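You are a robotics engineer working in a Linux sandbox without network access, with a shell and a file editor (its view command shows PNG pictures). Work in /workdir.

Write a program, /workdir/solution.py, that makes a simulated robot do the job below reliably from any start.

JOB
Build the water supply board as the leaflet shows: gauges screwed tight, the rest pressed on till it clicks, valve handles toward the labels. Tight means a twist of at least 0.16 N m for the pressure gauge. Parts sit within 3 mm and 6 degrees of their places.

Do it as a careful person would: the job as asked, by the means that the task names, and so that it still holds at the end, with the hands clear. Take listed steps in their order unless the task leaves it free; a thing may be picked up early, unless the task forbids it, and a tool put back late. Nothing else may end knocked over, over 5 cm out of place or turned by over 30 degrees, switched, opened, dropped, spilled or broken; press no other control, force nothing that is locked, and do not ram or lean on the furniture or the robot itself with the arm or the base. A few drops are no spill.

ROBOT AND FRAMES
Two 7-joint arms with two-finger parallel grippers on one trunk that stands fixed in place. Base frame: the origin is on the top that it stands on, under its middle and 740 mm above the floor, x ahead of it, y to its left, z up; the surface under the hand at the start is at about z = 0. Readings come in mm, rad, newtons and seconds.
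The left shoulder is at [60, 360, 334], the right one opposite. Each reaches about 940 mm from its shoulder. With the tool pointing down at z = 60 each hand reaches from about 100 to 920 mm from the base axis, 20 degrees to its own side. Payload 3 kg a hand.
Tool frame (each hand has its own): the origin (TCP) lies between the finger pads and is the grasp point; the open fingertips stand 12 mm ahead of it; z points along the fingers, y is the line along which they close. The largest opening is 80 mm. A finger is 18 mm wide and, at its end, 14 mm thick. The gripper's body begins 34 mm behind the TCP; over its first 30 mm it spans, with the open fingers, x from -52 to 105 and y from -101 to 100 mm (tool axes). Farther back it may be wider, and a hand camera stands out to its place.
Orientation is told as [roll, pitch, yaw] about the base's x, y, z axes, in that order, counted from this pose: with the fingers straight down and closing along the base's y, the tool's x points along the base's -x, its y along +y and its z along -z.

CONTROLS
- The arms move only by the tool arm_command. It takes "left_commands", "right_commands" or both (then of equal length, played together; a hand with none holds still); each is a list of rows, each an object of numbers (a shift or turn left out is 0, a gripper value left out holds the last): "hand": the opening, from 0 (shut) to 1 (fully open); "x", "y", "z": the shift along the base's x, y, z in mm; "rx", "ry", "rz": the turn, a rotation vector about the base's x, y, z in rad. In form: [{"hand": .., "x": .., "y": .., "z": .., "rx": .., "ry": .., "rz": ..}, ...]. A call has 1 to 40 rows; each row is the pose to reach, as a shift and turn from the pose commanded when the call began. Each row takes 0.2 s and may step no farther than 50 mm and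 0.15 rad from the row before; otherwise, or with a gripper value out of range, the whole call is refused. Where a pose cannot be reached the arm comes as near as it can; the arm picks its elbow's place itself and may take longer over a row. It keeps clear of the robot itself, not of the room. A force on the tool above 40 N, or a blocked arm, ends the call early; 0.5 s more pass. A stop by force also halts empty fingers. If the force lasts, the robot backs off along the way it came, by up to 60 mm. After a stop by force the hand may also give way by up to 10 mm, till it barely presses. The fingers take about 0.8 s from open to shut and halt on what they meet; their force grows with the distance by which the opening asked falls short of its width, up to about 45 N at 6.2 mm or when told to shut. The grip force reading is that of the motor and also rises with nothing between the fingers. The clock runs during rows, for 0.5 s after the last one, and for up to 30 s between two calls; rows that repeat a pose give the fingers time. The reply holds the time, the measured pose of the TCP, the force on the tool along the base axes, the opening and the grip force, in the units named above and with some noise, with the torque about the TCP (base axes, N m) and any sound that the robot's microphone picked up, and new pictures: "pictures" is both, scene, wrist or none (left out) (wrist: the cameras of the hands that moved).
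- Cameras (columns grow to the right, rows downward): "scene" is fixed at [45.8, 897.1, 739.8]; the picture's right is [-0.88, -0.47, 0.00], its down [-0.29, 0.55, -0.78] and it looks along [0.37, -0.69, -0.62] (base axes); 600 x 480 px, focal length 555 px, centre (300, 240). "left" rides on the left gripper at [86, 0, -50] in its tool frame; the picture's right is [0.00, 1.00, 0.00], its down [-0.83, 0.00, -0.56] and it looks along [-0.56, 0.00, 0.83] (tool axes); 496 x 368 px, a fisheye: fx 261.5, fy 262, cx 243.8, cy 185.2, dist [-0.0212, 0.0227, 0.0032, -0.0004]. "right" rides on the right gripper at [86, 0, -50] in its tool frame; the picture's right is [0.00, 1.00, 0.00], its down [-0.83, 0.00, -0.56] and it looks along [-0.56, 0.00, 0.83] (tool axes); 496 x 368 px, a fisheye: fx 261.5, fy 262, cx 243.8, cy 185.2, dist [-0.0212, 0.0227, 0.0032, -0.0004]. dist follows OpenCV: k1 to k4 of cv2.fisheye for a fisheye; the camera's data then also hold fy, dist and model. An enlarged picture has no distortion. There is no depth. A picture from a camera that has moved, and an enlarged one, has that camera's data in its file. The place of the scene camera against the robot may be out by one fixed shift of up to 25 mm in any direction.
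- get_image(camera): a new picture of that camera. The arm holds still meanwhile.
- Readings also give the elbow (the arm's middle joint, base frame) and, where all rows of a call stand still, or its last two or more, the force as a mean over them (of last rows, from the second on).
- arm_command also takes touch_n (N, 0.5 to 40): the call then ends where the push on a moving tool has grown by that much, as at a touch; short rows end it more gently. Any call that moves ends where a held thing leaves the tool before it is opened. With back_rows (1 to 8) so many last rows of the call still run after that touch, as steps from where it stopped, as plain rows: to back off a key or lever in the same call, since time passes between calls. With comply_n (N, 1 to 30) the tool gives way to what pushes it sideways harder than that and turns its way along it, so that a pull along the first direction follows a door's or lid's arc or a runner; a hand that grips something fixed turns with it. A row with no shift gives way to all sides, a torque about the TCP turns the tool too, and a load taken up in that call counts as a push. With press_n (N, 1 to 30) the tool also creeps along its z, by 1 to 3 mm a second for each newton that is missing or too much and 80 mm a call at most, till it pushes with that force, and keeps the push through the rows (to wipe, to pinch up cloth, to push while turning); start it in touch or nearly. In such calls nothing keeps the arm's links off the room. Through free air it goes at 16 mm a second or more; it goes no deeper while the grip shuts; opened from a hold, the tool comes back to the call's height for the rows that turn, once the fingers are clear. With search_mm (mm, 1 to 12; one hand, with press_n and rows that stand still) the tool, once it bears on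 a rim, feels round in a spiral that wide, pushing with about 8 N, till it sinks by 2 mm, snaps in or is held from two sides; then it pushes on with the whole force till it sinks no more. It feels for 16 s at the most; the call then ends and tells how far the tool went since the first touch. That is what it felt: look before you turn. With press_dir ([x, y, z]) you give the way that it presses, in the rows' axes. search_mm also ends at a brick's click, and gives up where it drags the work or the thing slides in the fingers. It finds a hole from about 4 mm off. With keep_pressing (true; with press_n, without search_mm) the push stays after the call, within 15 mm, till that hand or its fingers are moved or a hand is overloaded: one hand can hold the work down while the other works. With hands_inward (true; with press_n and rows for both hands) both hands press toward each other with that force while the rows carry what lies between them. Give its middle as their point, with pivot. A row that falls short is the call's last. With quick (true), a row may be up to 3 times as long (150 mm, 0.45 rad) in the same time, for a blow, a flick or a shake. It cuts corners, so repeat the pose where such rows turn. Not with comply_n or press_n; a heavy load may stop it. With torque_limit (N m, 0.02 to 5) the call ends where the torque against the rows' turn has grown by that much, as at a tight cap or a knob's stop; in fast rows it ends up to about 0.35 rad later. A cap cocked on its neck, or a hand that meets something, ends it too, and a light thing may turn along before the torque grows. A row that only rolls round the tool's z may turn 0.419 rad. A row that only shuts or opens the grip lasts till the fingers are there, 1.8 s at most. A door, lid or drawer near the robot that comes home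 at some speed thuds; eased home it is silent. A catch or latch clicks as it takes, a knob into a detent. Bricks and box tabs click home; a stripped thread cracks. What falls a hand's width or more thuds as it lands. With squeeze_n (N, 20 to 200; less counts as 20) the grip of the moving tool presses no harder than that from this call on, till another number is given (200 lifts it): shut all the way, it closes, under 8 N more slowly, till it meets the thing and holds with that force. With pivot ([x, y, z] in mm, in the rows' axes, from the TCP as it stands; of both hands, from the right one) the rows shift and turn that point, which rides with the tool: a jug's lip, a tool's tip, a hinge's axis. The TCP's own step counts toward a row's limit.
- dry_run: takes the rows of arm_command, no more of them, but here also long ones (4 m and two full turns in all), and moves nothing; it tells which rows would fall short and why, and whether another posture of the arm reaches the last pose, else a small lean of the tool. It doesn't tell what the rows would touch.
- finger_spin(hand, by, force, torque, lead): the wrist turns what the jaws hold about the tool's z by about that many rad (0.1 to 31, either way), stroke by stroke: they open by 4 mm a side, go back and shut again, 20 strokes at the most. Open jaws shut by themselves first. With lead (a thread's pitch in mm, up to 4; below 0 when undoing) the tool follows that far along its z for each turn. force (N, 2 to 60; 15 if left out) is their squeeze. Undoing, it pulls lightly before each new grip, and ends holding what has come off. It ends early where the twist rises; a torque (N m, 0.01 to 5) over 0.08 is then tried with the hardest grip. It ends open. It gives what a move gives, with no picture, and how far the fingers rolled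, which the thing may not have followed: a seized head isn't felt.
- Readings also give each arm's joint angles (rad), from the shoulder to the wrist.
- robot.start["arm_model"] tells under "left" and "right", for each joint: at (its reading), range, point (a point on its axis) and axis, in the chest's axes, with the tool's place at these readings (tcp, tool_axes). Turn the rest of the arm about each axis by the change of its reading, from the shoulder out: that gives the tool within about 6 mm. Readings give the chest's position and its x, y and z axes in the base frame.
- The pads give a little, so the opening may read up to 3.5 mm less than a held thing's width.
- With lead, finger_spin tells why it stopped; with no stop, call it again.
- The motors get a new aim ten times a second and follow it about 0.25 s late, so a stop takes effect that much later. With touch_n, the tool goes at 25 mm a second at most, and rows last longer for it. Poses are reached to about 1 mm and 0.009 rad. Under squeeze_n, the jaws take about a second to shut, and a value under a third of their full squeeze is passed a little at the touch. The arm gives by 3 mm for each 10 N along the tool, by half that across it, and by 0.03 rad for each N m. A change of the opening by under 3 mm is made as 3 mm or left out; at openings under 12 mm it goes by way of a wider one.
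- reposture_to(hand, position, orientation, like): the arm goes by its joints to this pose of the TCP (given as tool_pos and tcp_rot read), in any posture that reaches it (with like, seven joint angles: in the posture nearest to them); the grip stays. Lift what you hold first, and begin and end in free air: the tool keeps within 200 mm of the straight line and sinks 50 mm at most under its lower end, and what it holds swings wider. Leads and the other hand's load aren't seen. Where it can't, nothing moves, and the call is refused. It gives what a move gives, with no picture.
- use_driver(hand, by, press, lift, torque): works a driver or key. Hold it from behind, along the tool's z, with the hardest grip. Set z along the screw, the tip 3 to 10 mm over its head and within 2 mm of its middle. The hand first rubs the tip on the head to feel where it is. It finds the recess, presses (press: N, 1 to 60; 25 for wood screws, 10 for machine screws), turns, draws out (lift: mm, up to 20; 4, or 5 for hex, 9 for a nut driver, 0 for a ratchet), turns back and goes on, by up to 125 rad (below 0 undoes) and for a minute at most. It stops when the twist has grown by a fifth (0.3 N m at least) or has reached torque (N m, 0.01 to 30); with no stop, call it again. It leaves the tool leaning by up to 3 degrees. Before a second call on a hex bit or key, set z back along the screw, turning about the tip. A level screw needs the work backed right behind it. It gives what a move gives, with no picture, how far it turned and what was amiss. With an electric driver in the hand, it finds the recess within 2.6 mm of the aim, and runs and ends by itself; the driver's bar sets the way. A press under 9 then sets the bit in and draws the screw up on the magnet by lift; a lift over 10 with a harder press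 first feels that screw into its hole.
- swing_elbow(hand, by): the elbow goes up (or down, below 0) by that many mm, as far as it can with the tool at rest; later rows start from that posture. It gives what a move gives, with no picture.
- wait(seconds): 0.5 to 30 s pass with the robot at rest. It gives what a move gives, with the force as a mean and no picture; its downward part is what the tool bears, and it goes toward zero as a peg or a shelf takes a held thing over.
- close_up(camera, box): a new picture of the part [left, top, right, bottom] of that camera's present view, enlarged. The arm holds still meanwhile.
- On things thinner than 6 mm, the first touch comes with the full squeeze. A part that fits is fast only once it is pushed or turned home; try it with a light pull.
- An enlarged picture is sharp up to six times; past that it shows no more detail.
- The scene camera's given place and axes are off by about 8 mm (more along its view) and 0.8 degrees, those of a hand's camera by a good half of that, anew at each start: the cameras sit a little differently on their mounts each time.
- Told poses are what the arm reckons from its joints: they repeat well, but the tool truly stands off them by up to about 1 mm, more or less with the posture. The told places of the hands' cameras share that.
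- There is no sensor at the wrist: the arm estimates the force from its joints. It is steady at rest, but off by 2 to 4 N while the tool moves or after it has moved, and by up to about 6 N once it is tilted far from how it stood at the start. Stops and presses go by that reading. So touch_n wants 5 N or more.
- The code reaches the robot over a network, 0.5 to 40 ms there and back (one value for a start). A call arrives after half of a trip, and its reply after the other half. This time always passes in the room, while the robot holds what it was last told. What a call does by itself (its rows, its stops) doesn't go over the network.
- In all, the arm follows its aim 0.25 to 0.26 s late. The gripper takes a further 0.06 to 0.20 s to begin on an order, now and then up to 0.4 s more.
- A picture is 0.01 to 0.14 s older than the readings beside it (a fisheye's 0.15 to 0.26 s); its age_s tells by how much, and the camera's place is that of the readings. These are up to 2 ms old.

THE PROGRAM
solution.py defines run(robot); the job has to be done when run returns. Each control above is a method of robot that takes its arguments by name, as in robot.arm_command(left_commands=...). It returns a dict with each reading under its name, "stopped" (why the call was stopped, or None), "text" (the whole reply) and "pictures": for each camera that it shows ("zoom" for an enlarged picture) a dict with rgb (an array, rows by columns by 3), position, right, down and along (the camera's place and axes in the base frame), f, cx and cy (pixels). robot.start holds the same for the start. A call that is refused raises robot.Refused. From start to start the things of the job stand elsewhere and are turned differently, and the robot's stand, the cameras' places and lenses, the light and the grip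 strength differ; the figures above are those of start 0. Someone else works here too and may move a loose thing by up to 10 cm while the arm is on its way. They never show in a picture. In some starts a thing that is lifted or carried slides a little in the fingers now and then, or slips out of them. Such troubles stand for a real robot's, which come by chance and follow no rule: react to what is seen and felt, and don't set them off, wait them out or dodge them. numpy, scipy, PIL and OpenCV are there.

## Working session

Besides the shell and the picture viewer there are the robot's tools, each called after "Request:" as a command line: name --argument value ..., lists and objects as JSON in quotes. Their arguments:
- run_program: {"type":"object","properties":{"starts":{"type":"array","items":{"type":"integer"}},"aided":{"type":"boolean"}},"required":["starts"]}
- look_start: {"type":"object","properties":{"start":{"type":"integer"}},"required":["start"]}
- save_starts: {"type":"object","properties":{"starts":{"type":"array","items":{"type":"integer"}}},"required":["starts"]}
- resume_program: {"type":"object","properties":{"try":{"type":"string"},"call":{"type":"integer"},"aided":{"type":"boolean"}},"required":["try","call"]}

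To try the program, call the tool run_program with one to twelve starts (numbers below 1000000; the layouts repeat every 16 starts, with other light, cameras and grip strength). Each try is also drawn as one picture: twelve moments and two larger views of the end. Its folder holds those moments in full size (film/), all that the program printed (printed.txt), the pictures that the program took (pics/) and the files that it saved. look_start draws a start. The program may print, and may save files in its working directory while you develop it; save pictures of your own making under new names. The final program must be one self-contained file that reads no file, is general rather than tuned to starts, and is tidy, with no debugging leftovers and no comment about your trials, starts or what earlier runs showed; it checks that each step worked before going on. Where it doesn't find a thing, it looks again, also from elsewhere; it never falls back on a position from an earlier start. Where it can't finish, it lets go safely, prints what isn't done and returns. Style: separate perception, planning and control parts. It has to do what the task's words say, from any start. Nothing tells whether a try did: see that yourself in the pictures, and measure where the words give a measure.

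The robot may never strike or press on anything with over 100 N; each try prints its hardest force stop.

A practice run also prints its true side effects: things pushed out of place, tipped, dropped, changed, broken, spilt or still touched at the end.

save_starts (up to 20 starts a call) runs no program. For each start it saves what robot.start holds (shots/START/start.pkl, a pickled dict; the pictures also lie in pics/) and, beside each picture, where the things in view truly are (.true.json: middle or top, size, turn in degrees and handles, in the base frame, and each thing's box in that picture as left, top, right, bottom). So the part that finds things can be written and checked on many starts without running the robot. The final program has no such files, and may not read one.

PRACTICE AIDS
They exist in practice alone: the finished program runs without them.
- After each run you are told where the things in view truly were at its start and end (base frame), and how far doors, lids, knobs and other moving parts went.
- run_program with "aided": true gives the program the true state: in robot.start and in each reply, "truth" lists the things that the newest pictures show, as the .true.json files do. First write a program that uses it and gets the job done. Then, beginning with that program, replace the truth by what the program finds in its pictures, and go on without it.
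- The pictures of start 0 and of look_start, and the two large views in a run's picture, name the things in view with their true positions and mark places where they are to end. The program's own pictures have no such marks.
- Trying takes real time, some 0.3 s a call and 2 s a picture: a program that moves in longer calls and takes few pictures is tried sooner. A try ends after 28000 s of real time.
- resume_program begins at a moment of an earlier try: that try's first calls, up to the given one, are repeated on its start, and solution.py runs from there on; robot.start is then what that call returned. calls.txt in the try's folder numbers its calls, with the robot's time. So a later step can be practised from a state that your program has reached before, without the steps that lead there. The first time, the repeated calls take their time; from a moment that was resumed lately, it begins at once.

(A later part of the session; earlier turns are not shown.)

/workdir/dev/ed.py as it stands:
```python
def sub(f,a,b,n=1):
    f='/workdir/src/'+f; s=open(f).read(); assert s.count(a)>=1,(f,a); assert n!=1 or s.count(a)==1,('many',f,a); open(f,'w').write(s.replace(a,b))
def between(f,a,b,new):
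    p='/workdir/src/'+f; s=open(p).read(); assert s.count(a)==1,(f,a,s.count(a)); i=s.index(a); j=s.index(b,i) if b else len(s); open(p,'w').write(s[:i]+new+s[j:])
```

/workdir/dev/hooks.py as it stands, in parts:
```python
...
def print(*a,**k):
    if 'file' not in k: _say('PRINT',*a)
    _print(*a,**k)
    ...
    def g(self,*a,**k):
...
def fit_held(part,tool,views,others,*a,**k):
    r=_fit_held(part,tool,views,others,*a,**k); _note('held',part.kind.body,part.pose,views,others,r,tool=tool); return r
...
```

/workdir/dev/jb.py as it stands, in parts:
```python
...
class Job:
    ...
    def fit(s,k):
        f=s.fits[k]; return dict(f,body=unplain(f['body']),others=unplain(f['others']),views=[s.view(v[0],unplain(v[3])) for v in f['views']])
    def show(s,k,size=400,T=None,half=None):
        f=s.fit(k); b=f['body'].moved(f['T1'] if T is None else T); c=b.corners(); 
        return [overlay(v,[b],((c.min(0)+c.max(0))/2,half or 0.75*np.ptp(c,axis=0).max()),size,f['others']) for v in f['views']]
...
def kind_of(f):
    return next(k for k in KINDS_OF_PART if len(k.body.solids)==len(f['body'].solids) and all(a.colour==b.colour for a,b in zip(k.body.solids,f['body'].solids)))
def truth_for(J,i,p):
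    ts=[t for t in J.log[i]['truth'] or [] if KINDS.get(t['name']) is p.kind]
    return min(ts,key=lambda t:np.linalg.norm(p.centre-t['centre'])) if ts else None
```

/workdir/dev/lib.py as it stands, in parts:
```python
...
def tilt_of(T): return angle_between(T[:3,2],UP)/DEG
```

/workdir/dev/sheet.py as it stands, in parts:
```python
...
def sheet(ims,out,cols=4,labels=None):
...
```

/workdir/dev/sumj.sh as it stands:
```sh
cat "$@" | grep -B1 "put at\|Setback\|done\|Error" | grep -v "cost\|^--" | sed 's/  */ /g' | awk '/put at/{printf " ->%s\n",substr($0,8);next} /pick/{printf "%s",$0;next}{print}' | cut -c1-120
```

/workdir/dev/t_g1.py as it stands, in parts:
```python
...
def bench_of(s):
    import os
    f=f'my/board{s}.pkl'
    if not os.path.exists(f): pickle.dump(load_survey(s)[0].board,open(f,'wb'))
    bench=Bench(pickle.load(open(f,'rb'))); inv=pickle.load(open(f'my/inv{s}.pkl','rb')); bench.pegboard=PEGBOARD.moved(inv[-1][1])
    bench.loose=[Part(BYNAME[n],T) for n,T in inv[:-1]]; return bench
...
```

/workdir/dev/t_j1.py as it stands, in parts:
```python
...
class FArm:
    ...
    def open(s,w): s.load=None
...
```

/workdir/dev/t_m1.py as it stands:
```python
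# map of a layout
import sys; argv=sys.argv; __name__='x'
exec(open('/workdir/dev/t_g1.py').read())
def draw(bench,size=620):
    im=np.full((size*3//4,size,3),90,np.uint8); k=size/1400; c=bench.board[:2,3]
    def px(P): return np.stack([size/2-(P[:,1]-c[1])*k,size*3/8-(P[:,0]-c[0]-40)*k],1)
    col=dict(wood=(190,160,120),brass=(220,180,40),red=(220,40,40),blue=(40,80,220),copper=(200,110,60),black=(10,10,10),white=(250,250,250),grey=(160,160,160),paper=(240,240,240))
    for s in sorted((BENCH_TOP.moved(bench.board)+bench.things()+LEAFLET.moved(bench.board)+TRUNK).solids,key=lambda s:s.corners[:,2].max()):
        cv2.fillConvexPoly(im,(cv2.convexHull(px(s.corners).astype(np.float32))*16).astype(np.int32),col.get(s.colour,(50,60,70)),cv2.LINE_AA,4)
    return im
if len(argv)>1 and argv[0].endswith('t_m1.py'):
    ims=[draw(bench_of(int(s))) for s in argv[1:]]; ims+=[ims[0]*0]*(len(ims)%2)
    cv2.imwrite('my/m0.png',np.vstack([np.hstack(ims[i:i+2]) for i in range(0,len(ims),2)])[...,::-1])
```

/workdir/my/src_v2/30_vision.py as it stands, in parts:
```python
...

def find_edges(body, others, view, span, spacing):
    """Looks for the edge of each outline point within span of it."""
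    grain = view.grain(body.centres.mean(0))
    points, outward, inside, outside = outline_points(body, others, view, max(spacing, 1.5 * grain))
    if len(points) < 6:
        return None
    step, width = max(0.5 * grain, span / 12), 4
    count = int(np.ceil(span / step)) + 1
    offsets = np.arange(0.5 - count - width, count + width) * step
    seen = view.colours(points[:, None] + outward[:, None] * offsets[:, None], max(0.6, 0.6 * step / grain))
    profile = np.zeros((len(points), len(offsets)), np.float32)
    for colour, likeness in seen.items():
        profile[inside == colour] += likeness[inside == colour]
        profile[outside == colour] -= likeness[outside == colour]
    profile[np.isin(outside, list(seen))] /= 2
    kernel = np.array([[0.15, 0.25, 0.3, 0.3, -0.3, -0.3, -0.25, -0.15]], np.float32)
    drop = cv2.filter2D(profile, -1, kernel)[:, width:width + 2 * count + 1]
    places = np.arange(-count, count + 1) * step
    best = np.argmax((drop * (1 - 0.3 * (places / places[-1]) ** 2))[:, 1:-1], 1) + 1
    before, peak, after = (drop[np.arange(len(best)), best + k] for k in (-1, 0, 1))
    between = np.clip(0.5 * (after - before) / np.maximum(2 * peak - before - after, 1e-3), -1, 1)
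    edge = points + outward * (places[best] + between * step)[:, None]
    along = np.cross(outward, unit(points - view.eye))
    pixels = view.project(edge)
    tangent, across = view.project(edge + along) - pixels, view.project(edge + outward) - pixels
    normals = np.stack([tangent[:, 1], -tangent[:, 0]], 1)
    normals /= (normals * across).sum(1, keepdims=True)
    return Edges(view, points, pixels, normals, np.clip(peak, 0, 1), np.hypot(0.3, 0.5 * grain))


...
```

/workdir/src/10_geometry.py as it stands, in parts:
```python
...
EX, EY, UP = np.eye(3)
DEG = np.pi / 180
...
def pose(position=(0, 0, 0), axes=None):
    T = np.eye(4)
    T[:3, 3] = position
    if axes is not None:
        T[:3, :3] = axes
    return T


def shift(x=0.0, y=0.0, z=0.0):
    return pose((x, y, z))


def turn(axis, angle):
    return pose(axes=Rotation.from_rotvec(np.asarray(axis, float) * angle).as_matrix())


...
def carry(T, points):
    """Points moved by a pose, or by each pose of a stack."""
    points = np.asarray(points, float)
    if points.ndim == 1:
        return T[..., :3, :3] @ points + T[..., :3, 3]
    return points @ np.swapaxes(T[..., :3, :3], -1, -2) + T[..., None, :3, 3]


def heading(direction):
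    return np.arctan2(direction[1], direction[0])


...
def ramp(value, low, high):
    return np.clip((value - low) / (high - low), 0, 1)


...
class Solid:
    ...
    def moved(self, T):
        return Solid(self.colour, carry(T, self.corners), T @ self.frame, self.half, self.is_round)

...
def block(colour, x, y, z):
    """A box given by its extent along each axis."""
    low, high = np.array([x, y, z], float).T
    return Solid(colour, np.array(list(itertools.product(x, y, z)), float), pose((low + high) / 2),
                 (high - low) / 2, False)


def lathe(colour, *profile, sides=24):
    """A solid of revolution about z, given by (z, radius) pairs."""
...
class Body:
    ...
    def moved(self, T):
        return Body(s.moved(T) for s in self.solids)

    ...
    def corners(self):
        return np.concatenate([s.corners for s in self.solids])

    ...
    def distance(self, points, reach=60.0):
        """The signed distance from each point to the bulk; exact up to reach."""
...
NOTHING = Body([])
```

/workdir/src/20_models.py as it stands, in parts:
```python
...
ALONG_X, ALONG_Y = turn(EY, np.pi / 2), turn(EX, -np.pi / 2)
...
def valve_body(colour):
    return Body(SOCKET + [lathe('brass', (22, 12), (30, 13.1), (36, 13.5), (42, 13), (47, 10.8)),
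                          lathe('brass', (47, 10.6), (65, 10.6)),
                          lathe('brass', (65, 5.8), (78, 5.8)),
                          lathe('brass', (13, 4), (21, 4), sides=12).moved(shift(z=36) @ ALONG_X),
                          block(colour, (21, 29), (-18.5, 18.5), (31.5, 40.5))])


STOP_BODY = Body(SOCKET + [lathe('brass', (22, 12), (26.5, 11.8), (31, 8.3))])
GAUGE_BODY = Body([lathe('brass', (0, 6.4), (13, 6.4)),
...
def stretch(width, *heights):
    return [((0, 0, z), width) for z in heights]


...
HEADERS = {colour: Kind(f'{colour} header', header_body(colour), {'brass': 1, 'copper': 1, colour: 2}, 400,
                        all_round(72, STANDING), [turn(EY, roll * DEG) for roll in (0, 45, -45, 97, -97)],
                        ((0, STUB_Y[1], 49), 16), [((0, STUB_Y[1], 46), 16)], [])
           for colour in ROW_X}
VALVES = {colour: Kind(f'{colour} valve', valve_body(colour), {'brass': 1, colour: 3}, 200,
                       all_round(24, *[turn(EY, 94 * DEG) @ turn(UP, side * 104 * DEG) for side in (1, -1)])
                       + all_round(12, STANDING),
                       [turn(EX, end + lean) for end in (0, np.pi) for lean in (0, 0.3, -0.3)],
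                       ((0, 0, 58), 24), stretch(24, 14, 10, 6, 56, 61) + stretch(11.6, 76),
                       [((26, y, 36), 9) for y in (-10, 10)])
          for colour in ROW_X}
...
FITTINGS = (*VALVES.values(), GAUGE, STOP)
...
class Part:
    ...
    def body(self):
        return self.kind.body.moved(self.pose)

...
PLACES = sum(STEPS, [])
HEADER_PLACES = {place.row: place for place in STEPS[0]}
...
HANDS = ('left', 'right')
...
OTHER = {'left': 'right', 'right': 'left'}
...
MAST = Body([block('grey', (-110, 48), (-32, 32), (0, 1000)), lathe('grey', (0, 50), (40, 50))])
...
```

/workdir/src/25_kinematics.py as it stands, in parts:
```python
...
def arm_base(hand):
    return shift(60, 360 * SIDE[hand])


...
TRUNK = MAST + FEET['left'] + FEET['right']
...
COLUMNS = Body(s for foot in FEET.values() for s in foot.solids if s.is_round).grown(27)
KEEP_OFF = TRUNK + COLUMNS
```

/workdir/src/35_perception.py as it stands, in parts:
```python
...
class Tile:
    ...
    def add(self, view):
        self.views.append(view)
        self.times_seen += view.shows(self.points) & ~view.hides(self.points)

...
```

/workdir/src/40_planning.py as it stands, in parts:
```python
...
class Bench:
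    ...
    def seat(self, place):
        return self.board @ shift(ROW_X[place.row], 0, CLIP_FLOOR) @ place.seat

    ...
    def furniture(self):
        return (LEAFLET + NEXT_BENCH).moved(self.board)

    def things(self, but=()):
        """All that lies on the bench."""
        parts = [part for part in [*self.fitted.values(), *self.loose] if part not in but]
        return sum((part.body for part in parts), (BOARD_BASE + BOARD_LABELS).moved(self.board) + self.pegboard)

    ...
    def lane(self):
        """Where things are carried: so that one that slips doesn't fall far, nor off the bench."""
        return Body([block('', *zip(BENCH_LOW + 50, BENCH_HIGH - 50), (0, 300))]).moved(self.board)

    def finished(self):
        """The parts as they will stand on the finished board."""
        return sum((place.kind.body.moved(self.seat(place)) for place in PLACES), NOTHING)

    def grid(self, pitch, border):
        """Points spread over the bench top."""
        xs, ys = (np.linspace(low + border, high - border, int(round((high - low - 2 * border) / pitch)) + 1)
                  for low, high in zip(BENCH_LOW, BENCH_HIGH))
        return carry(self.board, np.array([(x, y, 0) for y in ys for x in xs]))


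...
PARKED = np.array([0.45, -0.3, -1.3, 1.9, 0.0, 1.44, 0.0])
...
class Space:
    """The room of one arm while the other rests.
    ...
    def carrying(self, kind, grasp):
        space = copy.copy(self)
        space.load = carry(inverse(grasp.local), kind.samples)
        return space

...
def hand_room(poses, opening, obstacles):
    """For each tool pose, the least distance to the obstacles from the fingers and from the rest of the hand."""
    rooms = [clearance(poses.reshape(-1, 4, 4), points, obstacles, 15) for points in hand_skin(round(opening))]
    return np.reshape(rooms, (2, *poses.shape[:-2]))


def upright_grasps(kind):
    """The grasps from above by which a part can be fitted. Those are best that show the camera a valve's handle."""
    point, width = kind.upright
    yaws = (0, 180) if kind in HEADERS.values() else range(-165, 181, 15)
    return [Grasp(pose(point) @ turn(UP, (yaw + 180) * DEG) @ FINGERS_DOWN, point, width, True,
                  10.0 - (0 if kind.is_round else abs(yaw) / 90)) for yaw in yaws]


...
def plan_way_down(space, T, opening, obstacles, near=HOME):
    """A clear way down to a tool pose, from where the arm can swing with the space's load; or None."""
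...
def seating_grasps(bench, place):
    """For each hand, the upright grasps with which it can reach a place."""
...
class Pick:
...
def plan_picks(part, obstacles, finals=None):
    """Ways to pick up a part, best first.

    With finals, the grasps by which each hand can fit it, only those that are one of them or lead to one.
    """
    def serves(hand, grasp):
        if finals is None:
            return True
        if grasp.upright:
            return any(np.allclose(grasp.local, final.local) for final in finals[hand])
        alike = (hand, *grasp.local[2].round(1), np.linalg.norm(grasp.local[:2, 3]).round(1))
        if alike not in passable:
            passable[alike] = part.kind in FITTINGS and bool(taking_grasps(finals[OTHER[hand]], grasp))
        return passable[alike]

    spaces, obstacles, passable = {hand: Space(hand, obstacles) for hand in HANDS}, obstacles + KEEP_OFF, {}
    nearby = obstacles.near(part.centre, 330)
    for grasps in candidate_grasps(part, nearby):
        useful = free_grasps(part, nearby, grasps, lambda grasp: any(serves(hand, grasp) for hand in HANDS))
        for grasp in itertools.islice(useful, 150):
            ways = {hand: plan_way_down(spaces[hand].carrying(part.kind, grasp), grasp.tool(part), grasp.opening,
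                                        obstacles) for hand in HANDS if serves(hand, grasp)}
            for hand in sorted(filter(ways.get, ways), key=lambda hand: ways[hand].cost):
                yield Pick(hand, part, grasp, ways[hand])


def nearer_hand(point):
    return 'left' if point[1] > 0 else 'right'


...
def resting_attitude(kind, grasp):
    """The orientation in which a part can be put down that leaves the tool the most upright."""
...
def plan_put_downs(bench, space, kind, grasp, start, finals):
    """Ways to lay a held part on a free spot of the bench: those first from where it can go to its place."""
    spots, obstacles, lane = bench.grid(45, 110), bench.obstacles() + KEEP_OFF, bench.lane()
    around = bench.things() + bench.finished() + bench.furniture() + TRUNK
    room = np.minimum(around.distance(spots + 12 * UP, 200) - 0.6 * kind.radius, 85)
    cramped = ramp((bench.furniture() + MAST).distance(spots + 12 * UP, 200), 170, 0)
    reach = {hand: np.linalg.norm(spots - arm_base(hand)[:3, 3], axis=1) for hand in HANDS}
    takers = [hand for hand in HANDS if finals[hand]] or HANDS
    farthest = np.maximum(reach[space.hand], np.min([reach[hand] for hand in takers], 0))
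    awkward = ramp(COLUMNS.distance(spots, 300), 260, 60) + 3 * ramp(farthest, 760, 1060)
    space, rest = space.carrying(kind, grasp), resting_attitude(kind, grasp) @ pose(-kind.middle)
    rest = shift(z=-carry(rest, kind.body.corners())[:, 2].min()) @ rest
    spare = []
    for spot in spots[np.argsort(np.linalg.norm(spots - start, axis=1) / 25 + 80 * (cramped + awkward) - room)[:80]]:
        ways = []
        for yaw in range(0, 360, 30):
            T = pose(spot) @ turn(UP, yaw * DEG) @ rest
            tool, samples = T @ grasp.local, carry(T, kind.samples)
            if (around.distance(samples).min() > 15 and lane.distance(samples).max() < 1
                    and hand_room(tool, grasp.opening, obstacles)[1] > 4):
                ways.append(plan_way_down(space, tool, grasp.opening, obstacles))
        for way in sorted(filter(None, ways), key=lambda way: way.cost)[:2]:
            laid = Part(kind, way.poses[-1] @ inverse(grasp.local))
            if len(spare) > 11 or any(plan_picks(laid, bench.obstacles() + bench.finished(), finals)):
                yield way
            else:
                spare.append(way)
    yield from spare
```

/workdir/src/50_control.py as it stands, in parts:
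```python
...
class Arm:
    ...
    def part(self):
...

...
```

```bash
cd /workdir; export OMP_NUM_THREADS=1 OPENBLAS_NUM_THREADS=1; cp -r src my/src_v3; python - <<'E'
exec(open('/workdir/dev/ed.py').read())
sub('src/20_models.py',"""lathe('brass', (22, 12), (30, 13.1), (36, 13.5), (42, 13), (47, 10.8)),
                          lathe('brass', (47, 10.6), (65, 10.6)),
                          lathe('brass', (65, 5.8), (78, 5.8)),
                          lathe('brass', (13, 4), (21, 4), sides=12).moved(shift(z=36) @ ALONG_X),
                          block(colour, (21, 29), (-18.5, 18.5), (31.5, 40.5))])""","""lathe('brass', (22, 12), (29, 13.2), (35, 13.5), (41, 13), (46, 11)),
                          lathe('brass', (46, 10.8), (63.4, 10.8)),
                          lathe('brass', (63.4, 5.9), (78, 5.9)),
                          lathe('brass', (13, 4), (21, 4), sides=12).moved(shift(z=35) @ ALONG_X),
                          block(colour, (21.3, 29.3), (-18.3, 18.3), (29.7, 40.5))])""")
sub('src/20_models.py',"[((26, y, 36), 9) for y in (-10, 10)]","[((26, y, 35), 12) for y in (-10, 10)]")
sub('src/20_models.py',"stretch(24, 14, 10, 6, 56, 61)","stretch(24, 14, 10, 6, 55, 59)")
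sub('src/30_vision.py',"    edge = points + outward * (places[best] + between * step)[:, None]\n","    edge = points + outward * (places[best] + between * step + DARK_RIM * (inside == 'brass'))[:, None]\n")
sub('src/30_vision.py',"def find_edges(","DARK_RIM = 0.4  # Brass darkens toward its outline, and so looks this much smaller than it is.\n\n\ndef find_edges(")
E
cat dev/ed.py; python dev/t_h4.py 029_start1 029_start3 029_start5 | grep valve | awk '{printf "%s %s %s: %s | ", $2,$3,$4,$0 ~ /\[/ ? substr($0,index($0,"[")) : ""}'; echo
cat > dev/t_h1.py <<'E'
exec(open('/workdir/dev/jb.py').read()); np.set_printoptions(precision=1)
from collections import defaultdict
D=defaultdict(list)
for run in sys.argv[1:]:
  J=Job(run); last=None
  for k,f in enumerate(J.fits):
    if f['who']!='held': continue
    f=J.fit(k); kind=kind_of(f); part=Part(kind,f['T']); v=f['views'][0]
    if last==(kind,len(f['views']),k-2): last=(kind,len(f['views']),k); continue
    last=(kind,len(f['views']),k)
    T,s=fit_held(part,f['tool'],f['views'],f['others']); p=Part(kind,T); t=truth_for(J,v.index,p)
    if not t: continue
    R=f['tool'][:3,:3]; e0=R.T@(part.centre-t['centre']); e=R.T@(p.centre-t['centre'])
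    D[kind.name.split()[-1],len(f['views'])].append(np.r_[e0,e,s,abs(tilt_of(T)-t['tilt'])])
for key in sorted(D):
    A=np.array(D[key]); print(key,len(A),'prior',A[:,:3].mean(0),A[:,:3].std(0),'fit',A[:,3:6].mean(0),A[:,3:6].std(0),'max',np.abs(A[:,3:6]).max(0),'s',A[:,6].min().round(2),A[:,6].mean().round(2),'tilt',A[:,7].mean().round(1),A[:,7].max().round(1))
E
python dev/t_h1.py 029_start1 029_start3 029_start5
```

```text
def sub(f,a,b,n=1):
    f='/workdir/src/'+f; s=open(f).read(); assert s.count(a)>=1,(f,a); assert n!=1 or s.count(a)==1,('many',f,a); open(f,'w').write(s.replace(a,b))
def between(f,a,b,new):
    p='/workdir/src/'+f; s=open(p).read(); assert s.count(a)==1,(f,a,s.count(a)); i=s.index(a); j=s.index(b,i) if b else len(s); open(p,'w').write(s[:i]+new+s[j:])
bore down 0: [-1.57  0.05  0.63] | bore rad 0: [0.04 0.43 1.42] | brass down 2: [-1.34 -0.65 -0.16] | brass down 3: [-0.29 -0.06  0.18] | brass rad 4: [-1.14 -0.57 -0.01] | brass rad 8: [-1.14 -0.43  0.18] | brass rad 12: [-1.27 -0.46  0.17] | brass rad 16: [-1.5  -0.74  0.15] | brass rad 20: [-0.94 -0.36  0.32] | brass rad 24: [-0.85 -0.31  0.24] | brass rad 28: [-0.83 -0.43  0.05] | brass rad 32: [-0.83 -0.45 -0.06] | brass rad 36: [-0.83 -0.5  -0.18] | brass rad 40: [-1.21 -0.56  0.02] | brass rad 48: [-0.4  -0.05  0.32] | brass rad 52: [-0.5  -0.15  0.28] | brass rad 56: [-0.63 -0.24  0.22] | brass rad 60: [-0.5  -0.05  0.31] | brass rad 64: [-0.65 -0.19  0.26] | brass rad 68: [-0.64 -0.29  0.12] | brass rad 72: [-0.68 -0.32  0.03] | brass rad 76: [-0.68 -0.23  0.24] | brass up 40: [-1.04 -0.64 -0.36] | brass up 65: [-1.94 -1.51 -1.05] | brass up 78: [-0.62 -0.25  0.21] | handle x+ 0: [-0.49  0.39  1.12] | handle x- 0: [-0.74 -0.21  0.25] | handle y+ 0: [-0.86 -0.35  0.15] | handle y- 0: [-0.63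 -0.13  0.28] | handle z+ 0: [-0.2   0.19  0.81] | handle z- 0: [0.62 1.42 2.1 ] | 
('gauge', 1) 7 prior [ 0.5  0.  -1. ] [0.9 0.4 0.9] fit [-0.   0.2 -0.1] [0.5 0.5 0.3] max [1.  0.8 0.5] s 0.59 0.65 tilt 0.5 1.1
('gauge', 2) 2 prior [-1.1 -0.4  0.1] [0.7 0.3 0.1] fit [-0.9 -0.7  1.2] [0.6 0.1 0.2] max [1.5 0.9 1.4] s 0.66 0.7 tilt 1.9 3.5
('header', 1) 6 prior [ 0.1 -0.   0.2] [0.6 0.7 0.3] fit [ 0.8  0.3 -0.4] [0.3 0.6 0.6] max [1.2 1.1 1.7] s 0.6 0.68 tilt 0.2 0.3
('stop', 1) 10 prior [ 0.4  0.2 -0.3] [0.6 0.3 1. ] fit [-1.   0.2  1.1] [0.4 0.4 0.3] max [1.5 0.9 1.7] s 0.79 0.91 tilt 0.5 1.7
('stop', 2) 9 prior [ 0.4  0.2 -0. ] [1.1 0.5 0.7] fit [0.  0.2 0.1] [0.4 0.6 0.2] max [0.6 1.2 0.5] s 0.56 0.64 tilt 1.2 3.2
('valve', 1) 18 prior [ 0.4  0.  -0.9] [0.8 0.4 1.6] fit [-1.   0.1  2.4] [1.4 0.5 1.4] max [3.4 1.3 4.6] s 0.72 0.82 tilt 0.8 2.0
('valve', 2) 15 prior [ 0.7 -0.  -0. ] [1.3 0.8 1.2] fit [-0.1  0.3  0.5] [0.6 0.5 0.6] max [1.2 1.2 1.8] s 0.61 0.72 tilt 0.4 2.2Traceback (most recent call last):
  File "<stdin>", line 2, in <module>
  File "<string>", line 2, in sub
FileNotFoundError: [Errno 2] No such file or directory: '/workdir/src/src/20_models.py'
```

```bash
cd /workdir; export OMP_NUM_THREADS=1 OPENBLAS_NUM_THREADS=1; python - <<'E'
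exec(open('/workdir/dev/ed.py').read())
sub('20_models.py',"""lathe('brass', (22, 12), (30, 13.1), (36, 13.5), (42, 13), (47, 10.8)),
                          lathe('brass', (47, 10.6), (65, 10.6)),
                          lathe('brass', (65, 5.8), (78, 5.8)),
                          lathe('brass', (13, 4), (21, 4), sides=12).moved(shift(z=36) @ ALONG_X),
                          block(colour, (21, 29), (-18.5, 18.5), (31.5, 40.5))])""","""lathe('brass', (22, 12), (29, 13.2), (35, 13.5), (41, 13), (46, 11)),
                          lathe('brass', (46, 10.8), (63.4, 10.8)),
                          lathe('brass', (63.4, 5.9), (78, 5.9)),
                          lathe('brass', (13, 4), (21, 4), sides=12).moved(shift(z=35) @ ALONG_X),
                          block(colour, (21.3, 29.3), (-18.3, 18.3), (29.7, 40.5))])""")
sub('20_models.py',"[((26, y, 36), 9) for y in (-10, 10)]","[((26, y, 35), 12) for y in (-10, 10)]")
sub('20_models.py',"stretch(24, 14, 10, 6, 56, 61)","stretch(24, 14, 10, 6, 55, 59)")
sub('30_vision.py',"    edge = points + outward * (places[best] + between * step)[:, None]\n","    edge = points + outward * (places[best] + between * step + DARK_RIM * (inside == 'brass'))[:, None]\n")
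sub('30_vision.py',"def find_edges(","DARK_RIM = 0.4  # Brass darkens toward its outline, and so looks this much smaller than it is.\n\n\ndef find_edges(")
E
(python dev/t_h4.py 029_start1 029_start3 029_start5 | grep valve | awk '{printf "%s %s %s: %s | ", $2,$3,$4,$0 ~ /\[/ ? substr($0,index($0,"[")) : ""}'; echo) &
python dev/t_h1.py 029_start1 029_start3 029_start5; wait
```

```text
bore down 0: [-1.58  0.04  0.76] | bore rad 0: [0.12 0.38 1.14] | brass down 2: [-0.89 -0.24  0.28] | brass down 3: [0.04 0.24 0.49] | brass rad 4: [-0.71 -0.17  0.35] | brass rad 8: [-0.71 -0.19  0.47] | brass rad 12: [-0.77 -0.09  0.47] | brass rad 16: [-0.99 -0.28  0.5 ] | brass rad 20: [-0.59 -0.18  0.66] | brass rad 24: [-0.47  0.02  0.58] | brass rad 28: [-0.58 -0.19  0.31] | brass rad 32: [-0.59 -0.26  0.13] | brass rad 36: [-0.39 -0.07  0.29] | brass rad 40: [-0.87 -0.07  0.52] | brass rad 48: [-0.22  0.18  0.51] | brass rad 52: [-0.27  0.12  0.51] | brass rad 56: [-0.41 -0.01  0.42] | brass rad 60: [-0.23  0.21  0.58] | brass rad 64: [-0.1   0.29  0.61] | brass rad 68: [-0.29  0.04  0.41] | brass rad 72: [-0.42 -0.05  0.33] | brass rad 76: [-0.36  0.11  0.53] | brass up 39: [0.12 0.75 1.02] | brass up 63: [-0.69 -0.19  0.21] | brass up 78: [-0.27  0.11  0.52] | handle x+ 0: [-0.66 -0.21  0.46] | handle x- 0: [-0.61 -0.18  0.21] | handle y+ 0: [-0.87 -0.33  0.24] | handle y- 0: [-0.69 -0.2   0.27] | handle z+ 0: [-0.23  0.18  0.81] | handle z- 0: [-0.57  0.06  0.44] | 
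('gauge', 1) 7 prior [ 0.5  0.  -1. ] [0.9 0.4 0.9] fit [ 0.1  0.2 -0.2] [0.5 0.4 0.3] max [0.9 0.8 0.5] s 0.59 0.65 tilt 0.5 1.1
('gauge', 2) 2 prior [-1.1 -0.4  0.1] [0.7 0.3 0.1] fit [-0.9 -0.8  1.2] [0.5 0.2 0.3] max [1.4 1.1 1.5] s 0.65 0.68 tilt 1.9 3.5
('header', 1) 6 prior [ 0.1 -0.   0.2] [0.6 0.7 0.3] fit [ 1.1  0.3 -0.3] [0.3 0.6 0.5] max [1.4 1.2 1.3] s 0.67 0.73 tilt 0.2 0.3
('stop', 1) 10 prior [ 0.4  0.2 -0.3] [0.6 0.3 1. ] fit [ 1.1  0.2 -0.3] [0.4 0.4 0.3] max [1.9 0.8 0.7] s 0.79 0.92 tilt 0.5 1.7
('stop', 2) 9 prior [ 0.4  0.2 -0. ] [1.1 0.5 0.7] fit [-0.4  0.2  0.4] [0.5 0.6 0.1] max [1.3 1.2 0.7] s 0.61 0.69 tilt 1.2 3.2
('valve', 1) 18 prior [ 0.4 -0.  -0.9] [0.7 0.4 1.6] fit [0.3 0.1 0.3] [0.9 0.5 0.6] max [3.2 1.3 1.4] s 0.73 0.87 tilt 0.9 3.3
('valve', 2) 15 prior [ 0.7 -0.1 -0.1] [1.3 0.8 1.2] fit [0.1 0.2 0.4] [0.7 0.5 0.5] max [1.6 1.1 1.2] s 0.71 0.8 tilt 0.3 1.0
```

```bash
cd /workdir; export OMP_NUM_THREADS=1 OPENBLAS_NUM_THREADS=1; python - <<'E'
exec(open('/workdir/dev/ed.py').read())
sub('20_models.py',"lathe('brass', (22, 12), (26.5, 11.8), (31, 8.3))","lathe('brass', (22, 12.3), (26, 12.2), (31, 8.3))")
E
(python dev/t_h4.py 029_start1 029_start3 029_start5 | grep stop | awk '{printf "%s %s %s: %s | ", $2,$3,$4,$0 ~ /\[/ ? substr($0,index($0,"[")) : ""}'; echo) &
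python dev/t_h1.py 029_start1 029_start3 029_start5 | grep stop; wait
```

```text
bore rad 0: [0.01 0.41 0.68] | brass down 2: [-0.08  0.3   0.62] | brass down 3: [0.21 0.52 0.83] | brass rad 4: [-0.85 -0.22  0.4 ] | brass rad 8: [-0.83 -0.19  0.27] | brass rad 12: [-0.61 -0.07  0.36] | brass rad 16: [-0.55  0.02  0.39] | brass rad 20: [-1.49 -0.39  0.08] | brass rad 24: [-0.32  0.    0.31] | brass up 26: [-0.49 -0.19  0.19] | brass up 27: [-0.42 -0.06  0.29] | brass up 28: [-0.18  0.1   0.4 ] | brass up 29: [-0.13  0.22  0.59] | brass up 30: [-0.06  0.17  0.49] | brass up 31: [-0.39 -0.16  0.27] | 
('stop', 1) 10 prior [ 0.4  0.2 -0.3] [0.6 0.3 1. ] fit [ 0.9  0.3 -0.2] [0.5 0.4 0.4] max [1.8 0.8 0.7] s 0.75 0.91 tilt 0.5 1.7
('stop', 2) 9 prior [ 0.4  0.2 -0. ] [1.1 0.5 0.7] fit [-0.3  0.2  0.4] [0.5 0.5 0.3] max [1.1 1.2 0.9] s 0.61 0.67 tilt 1.5 4.0
```

```bash
cd /workdir; export OMP_NUM_THREADS=1 OPENBLAS_NUM_THREADS=1; sed -i 's/DARK_RIM = 0.4 /DARK_RIM = 0.3 /' src/30_vision.py; python dev/t_h1.py 029_start1 029_start3 029_start5; cat > /tmp/a.py <<'E'
exec(open('/workdir/dev/jb.py').read()); np.set_printoptions(precision=1)
J=Job('029_start3')
for k,f in enumerate(J.fits):
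    if f['who']=='recheck' and f['score']<0.45: 
        print(k,f['score'],f['views'][0][0]); ims=J.show(k,500,half=45)+J.show(k,500,f['T'],half=45); sheet(ims,'my/c1.png',2)
E
python /tmp/a.py
```

```text
('gauge', 1) 7 prior [ 0.5  0.  -1. ] [0.9 0.4 0.9] fit [ 0.1  0.2 -0.2] [0.5 0.5 0.3] max [0.9 0.8 0.5] s 0.59 0.65 tilt 0.5 1.1
('gauge', 2) 2 prior [-1.1 -0.4  0.1] [0.7 0.3 0.1] fit [-0.9 -0.8  1.2] [0.5 0.2 0.3] max [1.4 1.1 1.5] s 0.65 0.69 tilt 1.9 3.5
('header', 1) 6 prior [ 0.1 -0.   0.2] [0.6 0.7 0.3] fit [ 1.   0.3 -0.3] [0.3 0.6 0.5] max [1.4 1.2 1.4] s 0.67 0.73 tilt 0.2 0.3
('stop', 1) 10 prior [ 0.4  0.2 -0.3] [0.6 0.3 1. ] fit [0.4 0.3 0.2] [0.6 0.4 0.4] max [1.3 0.9 1. ] s 0.77 0.92 tilt 0.9 4.3
('stop', 2) 9 prior [ 0.4  0.2 -0. ] [1.1 0.5 0.7] fit [-0.2  0.2  0.4] [0.5 0.6 0.3] max [1.  1.2 1.1] s 0.61 0.66 tilt 1.6 4.8
('valve', 1) 18 prior [ 0.4 -0.  -0.9] [0.7 0.4 1.6] fit [-0.1  0.1  0.7] [1.  0.5 0.8] max [2.8 1.3 2.8] s 0.73 0.86 tilt 0.9 3.1
('valve', 2) 15 prior [ 0.7 -0.1 -0.1] [1.3 0.8 1.2] fit [0.1 0.3 0.4] [0.7 0.5 0.5] max [1.5 1.1 1.3] s 0.71 0.79 tilt 0.3 1.0
28 0.006464035383292607 102
```

View /workdir/my/c1.png

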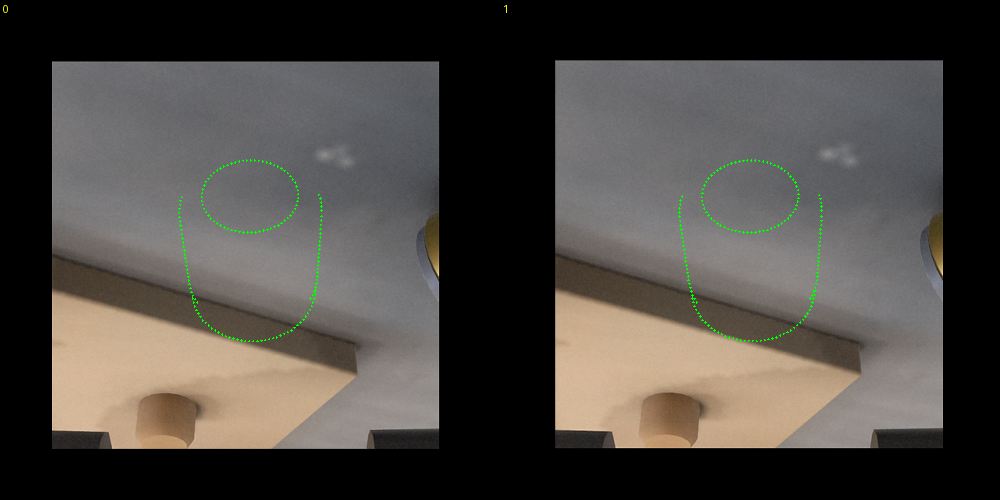

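```bash
cd /workdir; export OMP_NUM_THREADS=1 OPENBLAS_NUM_THREADS=1; sed -i 's/DARK_RIM = 0.3 /DARK_RIM = 0.35 /' src/30_vision.py; cat dev/t_g5.py; cat > dev/t_g5.py <<'E'
import sys; argv=sys.argv; __name__='x'
exec(open('/workdir/dev/t_g1.py').read())
seen=set()
for s in map(int,argv[1:]):
    bench=bench_of(s); key=tuple((bench.board[:2,3]/5).round().astype(int)*5)
    if key in seen: continue
    seen.add(key); bench.loose=[]; bench.pegboard=NOTHING; out=[]
    for place in PLACES:
        f=seating_grasps(bench,place)
        def ys(h): return ','.join(str(round((heading(g.local[:3,0])/DEG+180)%360-180)) for g in f[h]) if 0<len(f[h])<8 and place.kind in VALVES.values() else len(f[h])
        out.append(f"{ys('left')}/{ys('right')}"); bench.fitted[place]=Part(place.kind,bench.seat(place))
    print(s,bench.board[:2,3].round(),' '.join(out),flush=True)
E
python dev/t_g5.py 0 1 2 3 4 5 6 7 & python dev/t_g5.py 9 10 11 12 13 14 15 8; wait
```

```text
import sys; argv=sys.argv; __name__='x'
exec(open('/workdir/dev/t_g1.py').read())
for s in map(int,argv[1:]):
    bench=bench_of(s); bench.loose=[]; out=[]
    for place in PLACES:
        f=seating_grasps(bench,place); out.append(f"{len(f['left'])}/{len(f['right'])}")
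        bench.fitted[place]=Part(place.kind,bench.seat(place))
    print(s,bench.board[:2,3].round(),*out,flush=True)
9 [ 330. -104.] 2/2 2/2 24/24 24/24 24/24 24/24 24/24 24/24 24/24 24/24 24/21 24/0
0 [330.  -5.] 2/2 2/2 24/24 24/24 24/24 24/24 24/24 24/24 24/24 24/24 24/24 24/24
1 [ 330. -104.] 2/2 2/2 24/24 24/24 24/24 24/24 24/24 24/24 24/24 24/24 24/21 24/0
10 [ 280. -155.] 2/2 2/0 24/24 24/24 24/0 24/24 24/24 24/24 24/24 24/24 14/0 -165,-150,-135,-120,-180/0
2 [ 280. -155.] 2/2 2/0 24/24 24/24 24/0 24/24 24/24 24/24 24/24 24/24 14/0 -165,-150,-135,-120,165,-180/0
11 [329.  -5.] 2/2 2/2 24/24 24/24 24/24 24/24 24/24 24/24 24/24 24/24 24/24 24/24
5 [330.  95.] 2/2 2/2 24/24 24/24 24/24 24/24 0/24 24/24 24/24 24/24 24/24 24/24
12 [330.  95.] 2/2 2/2 24/24 24/24 24/24 24/24 0/24 24/24 24/24 24/24 24/24 24/24
15 [330. -55.] 2/2 2/2 24/24 24/24 24/24 24/24 24/24 24/24 24/24 24/24 24/24 24/0
8 [330.  45.] 2/2 2/2 24/24 24/24 24/24 24/24 24/24 24/24 24/24 24/24 24/24 24/24
```

```bash
cd /workdir; export OMP_NUM_THREADS=1 OPENBLAS_NUM_THREADS=1; python dev/t_m1.py 2 10 9 14 15 13
```

```text
(no output)
```

View /workdir/my/m0.png

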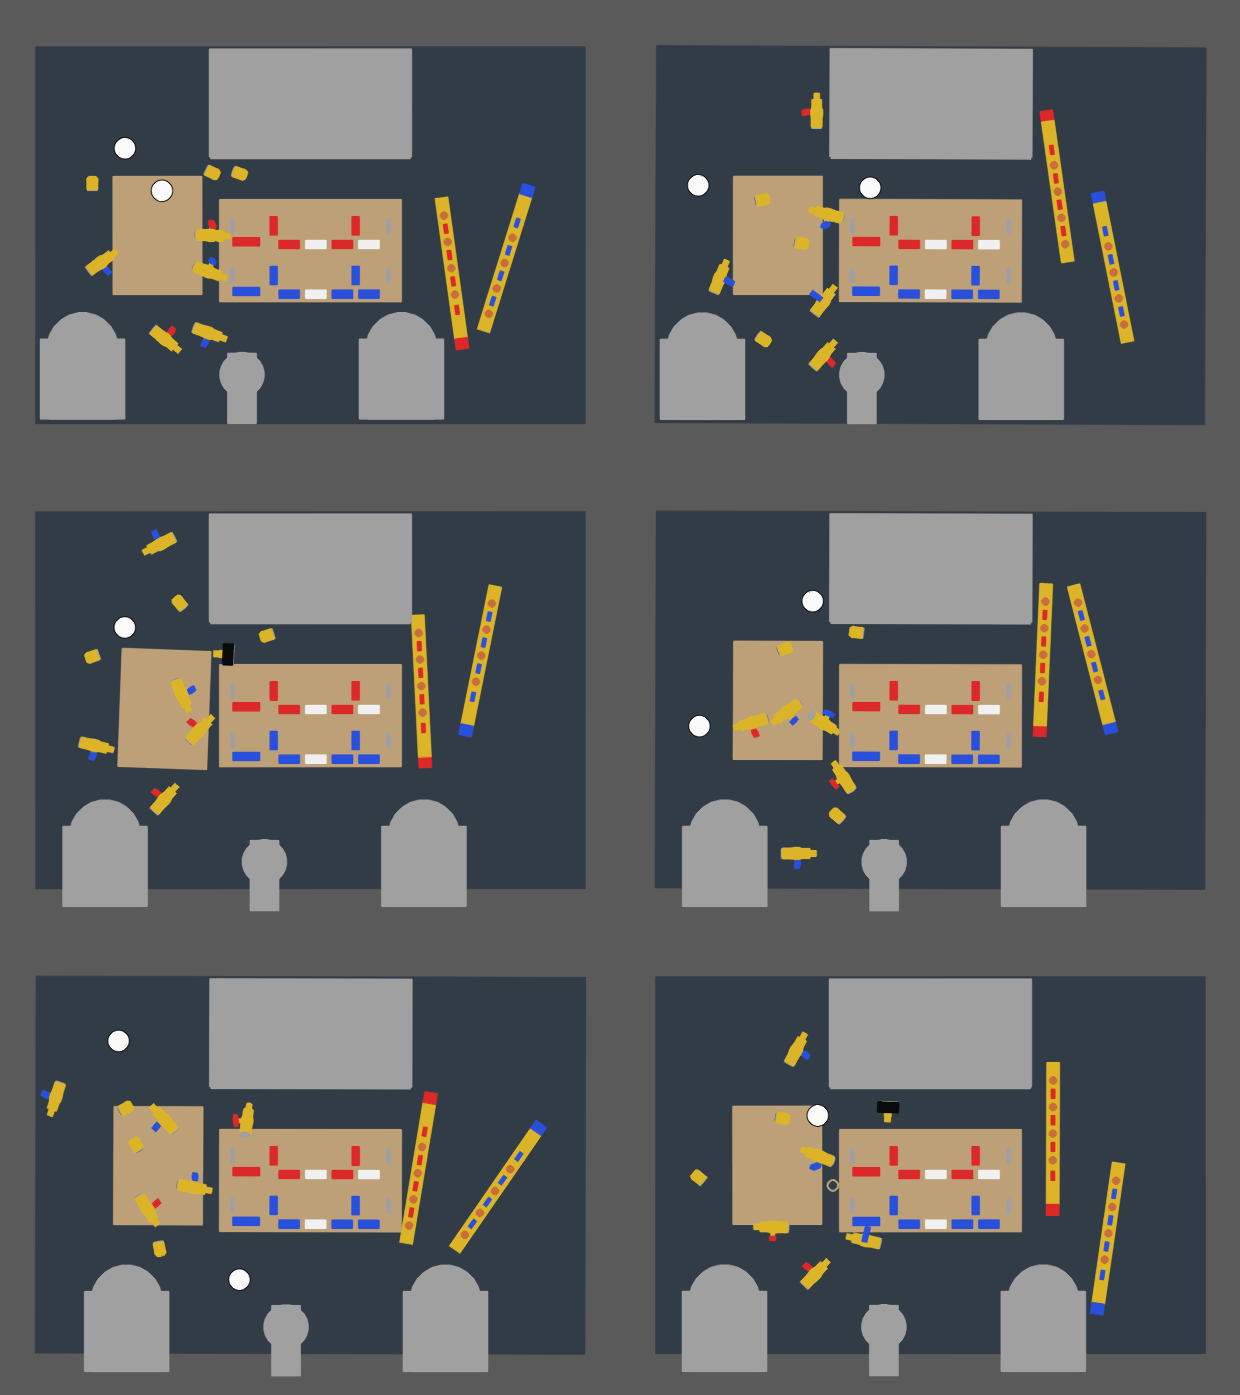

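```bash
cd /workdir; export OMP_NUM_THREADS=1 OPENBLAS_NUM_THREADS=1; grep -A32 "^start 9 \[" my/ga.txt | cut -c1-120; python - <<'E'
exec(open('/workdir/dev/ed.py').read())
between('40_planning.py',"    room = np.minimum(around.distance(spots + 12 * UP, 200) - 0.6","    spare = []","""    room = around.distance(spots + 12 * UP, 110)
    cramped = ramp((bench.furniture() + MAST).distance(spots + 12 * UP, 200), 170, 0)
    space, rest = space.carrying(kind, grasp), resting_attitude(kind, grasp) @ pose(-kind.middle)
    rest = shift(z=-carry(rest, kind.body.corners())[:, 2].min()) @ rest
    pickers = [hand for hand in HANDS if finals[hand if rest[2, 2] > 0.7 else OTHER[hand]]] or HANDS
    farthest = np.maximum(from_arm(space.hand, spots), np.min([from_arm(hand, spots) for hand in pickers], 0))
    awkward = ramp(COLUMNS.distance(spots, 300), 260, 60) + 4 * ramp(farthest, 730, 900)
""")
sub('40_planning.py',"""def nearer_hand(point):""","""def from_arm(hand, points):
    return np.linalg.norm((points - arm_base(hand)[:3, 3])[..., :2], axis=-1)


def nearer_hand(point):""")
sub('40_planning.py',"""    spaces, obstacles, passable = {hand: Space(hand, obstacles) for hand in HANDS}, obstacles + KEEP_OFF, {}
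""","""    spaces = {hand: Space(hand, obstacles) for hand in HANDS if from_arm(hand, part.centre) < 930}
    obstacles, passable = obstacles + KEEP_OFF, {}
""")
sub('40_planning.py',"any(serves(hand, grasp) for hand in HANDS))","any(serves(hand, grasp) for hand in spaces))")
sub('40_planning.py',"obstacles) for hand in HANDS if serves(hand, grasp)}","obstacles) for hand in spaces if serves(hand, grasp)}")
E
timeout 280 python dev/t_j1.py 2 10 15 > my/ga.txt & timeout 280 python dev/t_j1.py 14 9 > my/gb.txt; wait; bash dev/sumj.sh my/ga.txt my/gb.txt
```

```text
start 9 [ 330. -104.]
     pick red header [ 385 -355] r UP w16+12 at[0, -12, 49] tilt0 m21.8 e[0, -90, 65]
  red header right cost 3.1 t 2
     pick blue header [ 454 -487] r UP w16+12 at[0, -12, 49] tilt0 m21.8
  blue header right cost 5.2 t 3
     pick end stop [463 389] l side w24+12 at[7, 0, 5] tilt15 m9.3 SKEW
  end stop on stub 2 of the red header right cost 2.8 t 10
     pick gauge [469  93] l side w44+12 at[4, 0, 22] tilt0 m8.3
        put at [635. 406.  23.]
Setback: the end stop could not be gripped.
Setback: the end stop could not be gripped.
Setback: the end stop could not be gripped.
Setback: the end stop could not be gripped.
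     pick gauge [529 315] l UP w48+12 at[0, 0, 35] tilt0 m21.8
  gauge on the red header left cost 2.2 t 30
     pick gauge [635 406] l side w48+12 at[3, 0, 21] tilt30 m9.3
  gauge on the blue header right cost 2.8 t 32
     pick red valve [305 149] r side w24+12 at[1, 3, 14] tilt4 m11.0
  red valve on stub 1 of the red header left cost 3.0 t 37
     pick red valve [148 230] r side w24+12 at[1, 3, 56] tilt4 m9.7 e[90, 0, 65]
        put at [ 410. -481.   15.]
     pick red valve [ 410 -481] r side w24+12 at[1, 3, 14] tilt4 m11.0
  red valve on stub 3 of the red header left cost 2.8 t 51
     pick blue valve [378 179] l side w24+12 at[2, 6, 3] tilt26 m7.3
  blue valve on stub 1 of the blue header right cost 3.1 t 54
     pick blue valve [254 381] l side w24+12 at[1, -3, 8] tilt26 m9.6 e[90, 0, 65]
  blue valve on stub 3 of the blue header right cost 6.6 t 58
     pick blue valve [723 242] l side w24+12 at[1, -3, 14] tilt3 m11.1
        put at [635. 406.  15.]
     pick blue valve [635 406] l side w24+12 at[1, -3, 14] tilt4 m11.0
        put at [635. 318.  15.]
     pick blue valve [635 318] l side w24+12 at[1, -3, 14] tilt4 m11.0
        put at [680. 406.  15.]
 pick end stop [454 5] l side w31+12 at[10, 3, 16] tilt36 m4.5 SKEW -> [630. 355. 12.]
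 pick red header [ 228 -474] r side w16+12 at[1, -12, 49] tilt15 m10.5 e[90, 0, 65] -> [ 540. -576. 32.]
 pick blue header [ 263 -597] r UP w16+12 at[0, -12, 49] tilt0 m21.8Setback: there was no room to put the blue header do
Setback: there was no room to put the blue header down.
Setback: there was no room to put the blue header down.
Setback: there was no room to put the blue header down.
Setback: there was no room to put the blue header down.
Setback: there was no room to put the blue header down.
Setback: there was no room to put the blue header down.
Setback: there was no room to put the blue header down.
Setback: there was no room to put the blue header down.
Setback: there was no room to put the blue header down.
Setback: there was no room to put the blue header down.
Setback: there was no room to put the blue header down.
Setback: there was no room to put the blue header down.
Setback: there was no room to put the blue header down.
Setback: there was no room to put the blue header down.
Setback: there was no room to put the blue header down.
start 2 done 1 t 59
 pick blue header [ 243 -566] r UP w16+12 at[0, -12, 49] tilt0 m21.8 e[-170, 0, 45]Setback: there was no room to put the
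Setback: there was no room to put the blue header down.
Setback: there was no room to put the blue header down.
Setback: there was no room to put the blue header down.
Setback: there was no room to put the blue header down.
Setback: there was no room to put the blue header down.
Setback: there was no room to put the blue header down.
Setback: there was no room to put the blue header down.
Setback: there was no room to put the blue header down.
Setback: there was no room to put the blue header down.
Setback: there was no room to put the blue header down.
Setback: there was no room to put the blue header down.
Setback: there was no room to put the blue header down.
Setback: there was no room to put the blue header down.
Setback: there was no room to put the blue header down.
Setback: there was no room to put the blue header down.
start 10 done 1 t 41
 pick blue valve [517 529] l side w24+12 at[1, -3, 14] tilt4 m11.0 -> [141. 12. 15.]
start 15 done 12 t 43
 pick end stop [518 62] l side w31+12 at[8, -3, 16] tilt42 m7.2 SKEW -> [636. 316. 12.]
 pick red header [ 456 -359] r side w16+12 at[0, -12, 50] tilt0 m11.3 e[-90, 0, 65] -> [ 409. -615. 32.]
 pick gauge [589 161] l side w48+12 at[-1, 2, 30] tilt30 m9.8 e[64, 64, 65] -> [636. 316. 22.]
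 pick blue valve [ 11 192] l side w12+12 at[2, -7, 74] tilt11 m8.1 e[-90, 0, 65] -> [140. 7. 15.]
start 14 done 12 t 40
 pick gauge [469 93] l side w44+12 at[4, 0, 22] tilt0 m8.3 -> [635. 406. 23.]
Setback: the end stop could not be gripped.
Setback: the end stop could not be gripped.
Setback: the end stop could not be gripped.
Setback: the end stop could not be gripped.
 pick red valve [148 230] r side w24+12 at[1, 3, 55] tilt4 m9.8 e[90, 0, 65] -> [ 410. -481. 14.]
 pick blue valve [723 242] l side w24+12 at[1, -3, 14] tilt3 m11.1 -> [140. 7. 14.]
start 9 done 10 t 60
```

```bash
cd /workdir; export OMP_NUM_THREADS=1 OPENBLAS_NUM_THREADS=1; cat > /tmp/a.py <<'E'
import sys; argv=sys.argv; __name__='x'
exec(open('/workdir/dev/t_g1.py').read())
s=int(argv[1]); bench=bench_of(s); kind=HEADERS['blue']; place=HEADER_PLACES['blue']
bench.loose=[p for p in bench.loose if p.kind in FITTINGS]; bench.fitted[HEADER_PLACES['red']]=Part(HEADERS['red'],bench.seat(HEADER_PLACES['red']))
finals=seating_grasps(bench,place); grasp=upright_grasps(kind)[0]; space=Space('right',bench.obstacles(),PARKED,bench.lane()).carrying(kind,grasp)
around = bench.things() + bench.finished() + bench.furniture() + TRUNK; lane=bench.lane(); obstacles=bench.obstacles()+KEEP_OFF
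for spot in bench.grid(45,110):
    if max(from_arm(h,spot) for h in HANDS)>900: continue
    out=[]
    for yaw in range(0,360,15):
        T=pose(spot)@turn(UP,yaw*DEG); tool,samples=T@grasp.local,carry(T,kind.samples)
        if around.distance(samples).min()>12 and lane.distance(samples).max()<1 and hand_room(tool,grasp.opening,obstacles)[1]>4:
            w=plan_way_down(space,tool,grasp.opening,obstacles)
            out.append(f"{yaw}{'-' if not w else '+' if any(plan_picks(Part(kind,T),bench.obstacles(),finals)) else 'x'}")
    if out: print(s,spot[:2].round(),[round(from_arm(h,spot)) for h in HANDS],*out,flush=True)
E
timeout 250 python /tmp/a.py 2 > my/ga.txt & timeout 250 python /tmp/a.py 10 > my/gb.txt; wait; cat my/ga.txt my/gb.txt | cut -c1-150
```

```text
2 [  90. -532.] [892, 174] 315-
2 [ 135. -532.] [895, 187] 75- 255- 270- 285- 300- 315- 330-
2 [ 180. -532.] [900, 209] 75- 90- 105- 255- 270- 285- 300- 315- 330-
2 [ 180. -487.] [856, 175] 285- 300-
2 [ 225. -487.] [863, 208] 90- 105- 120- 270- 285- 300-
2 [ 270. -487.] [873, 245] 90- 105x 120x 270- 285x 300x
2 [ 315. -487.] [885, 285] 60x 75x 90x 105x 120x 135x 240x 255x 270x 285x 300x 315x
2 [ 360. -487.] [899, 326] 60x 75x 90x 105x 150x 240x 255x 270x 285x 330x
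2 [ 270. -443.] [830, 226] 105- 285-
2 [ 315. -443.] [842, 268] 75- 90x 120x 255- 270x 300-
2 [ 360. -443.] [857, 311] 75x 90x 255x 270x
2 [ 405. -443.] [874, 355] 75x 90x 165x 255x 270x 345x
2 [ 450. -443.] [893, 399] 0x 90x 180x 255x 270x
2 [ 450. -398.] [853, 392] 0x
10 [  89. -531.] [892, 174] 315-
10 [ 134. -531.] [894, 187] 75- 255- 270- 285- 300- 315- 330-
10 [ 179. -531.] [899, 209] 75- 90- 105- 255- 270- 285- 300- 315- 330-
10 [ 179. -487.] [855, 174] 285- 300-
10 [ 224. -487.] [863, 208] 90- 105- 120- 270- 285- 300-
10 [ 269. -488.] [873, 245] 90- 105x 120x 270- 285x 300x
10 [ 314. -488.] [885, 284] 60x 75x 90x 105x 120x 135x 240x 255x 270x 285x 300x 315x
10 [ 359. -488.] [899, 325] 60x 75x 90x 105x 150x 240x 255x 270x 285x 330x
10 [ 269. -443.] [830, 225] 105- 285-
10 [ 314. -443.] [843, 267] 75x 90x 120x 255- 270x 300-
10 [ 359. -444.] [857, 311] 75x 90x 255x 270x
10 [ 404. -444.] [874, 354] 75x 90x 165x 255x 270x 345x
10 [ 449. -444.] [893, 398] 0x 90x 180x 255x 270x
10 [ 449. -400.] [853, 391] 0x
```

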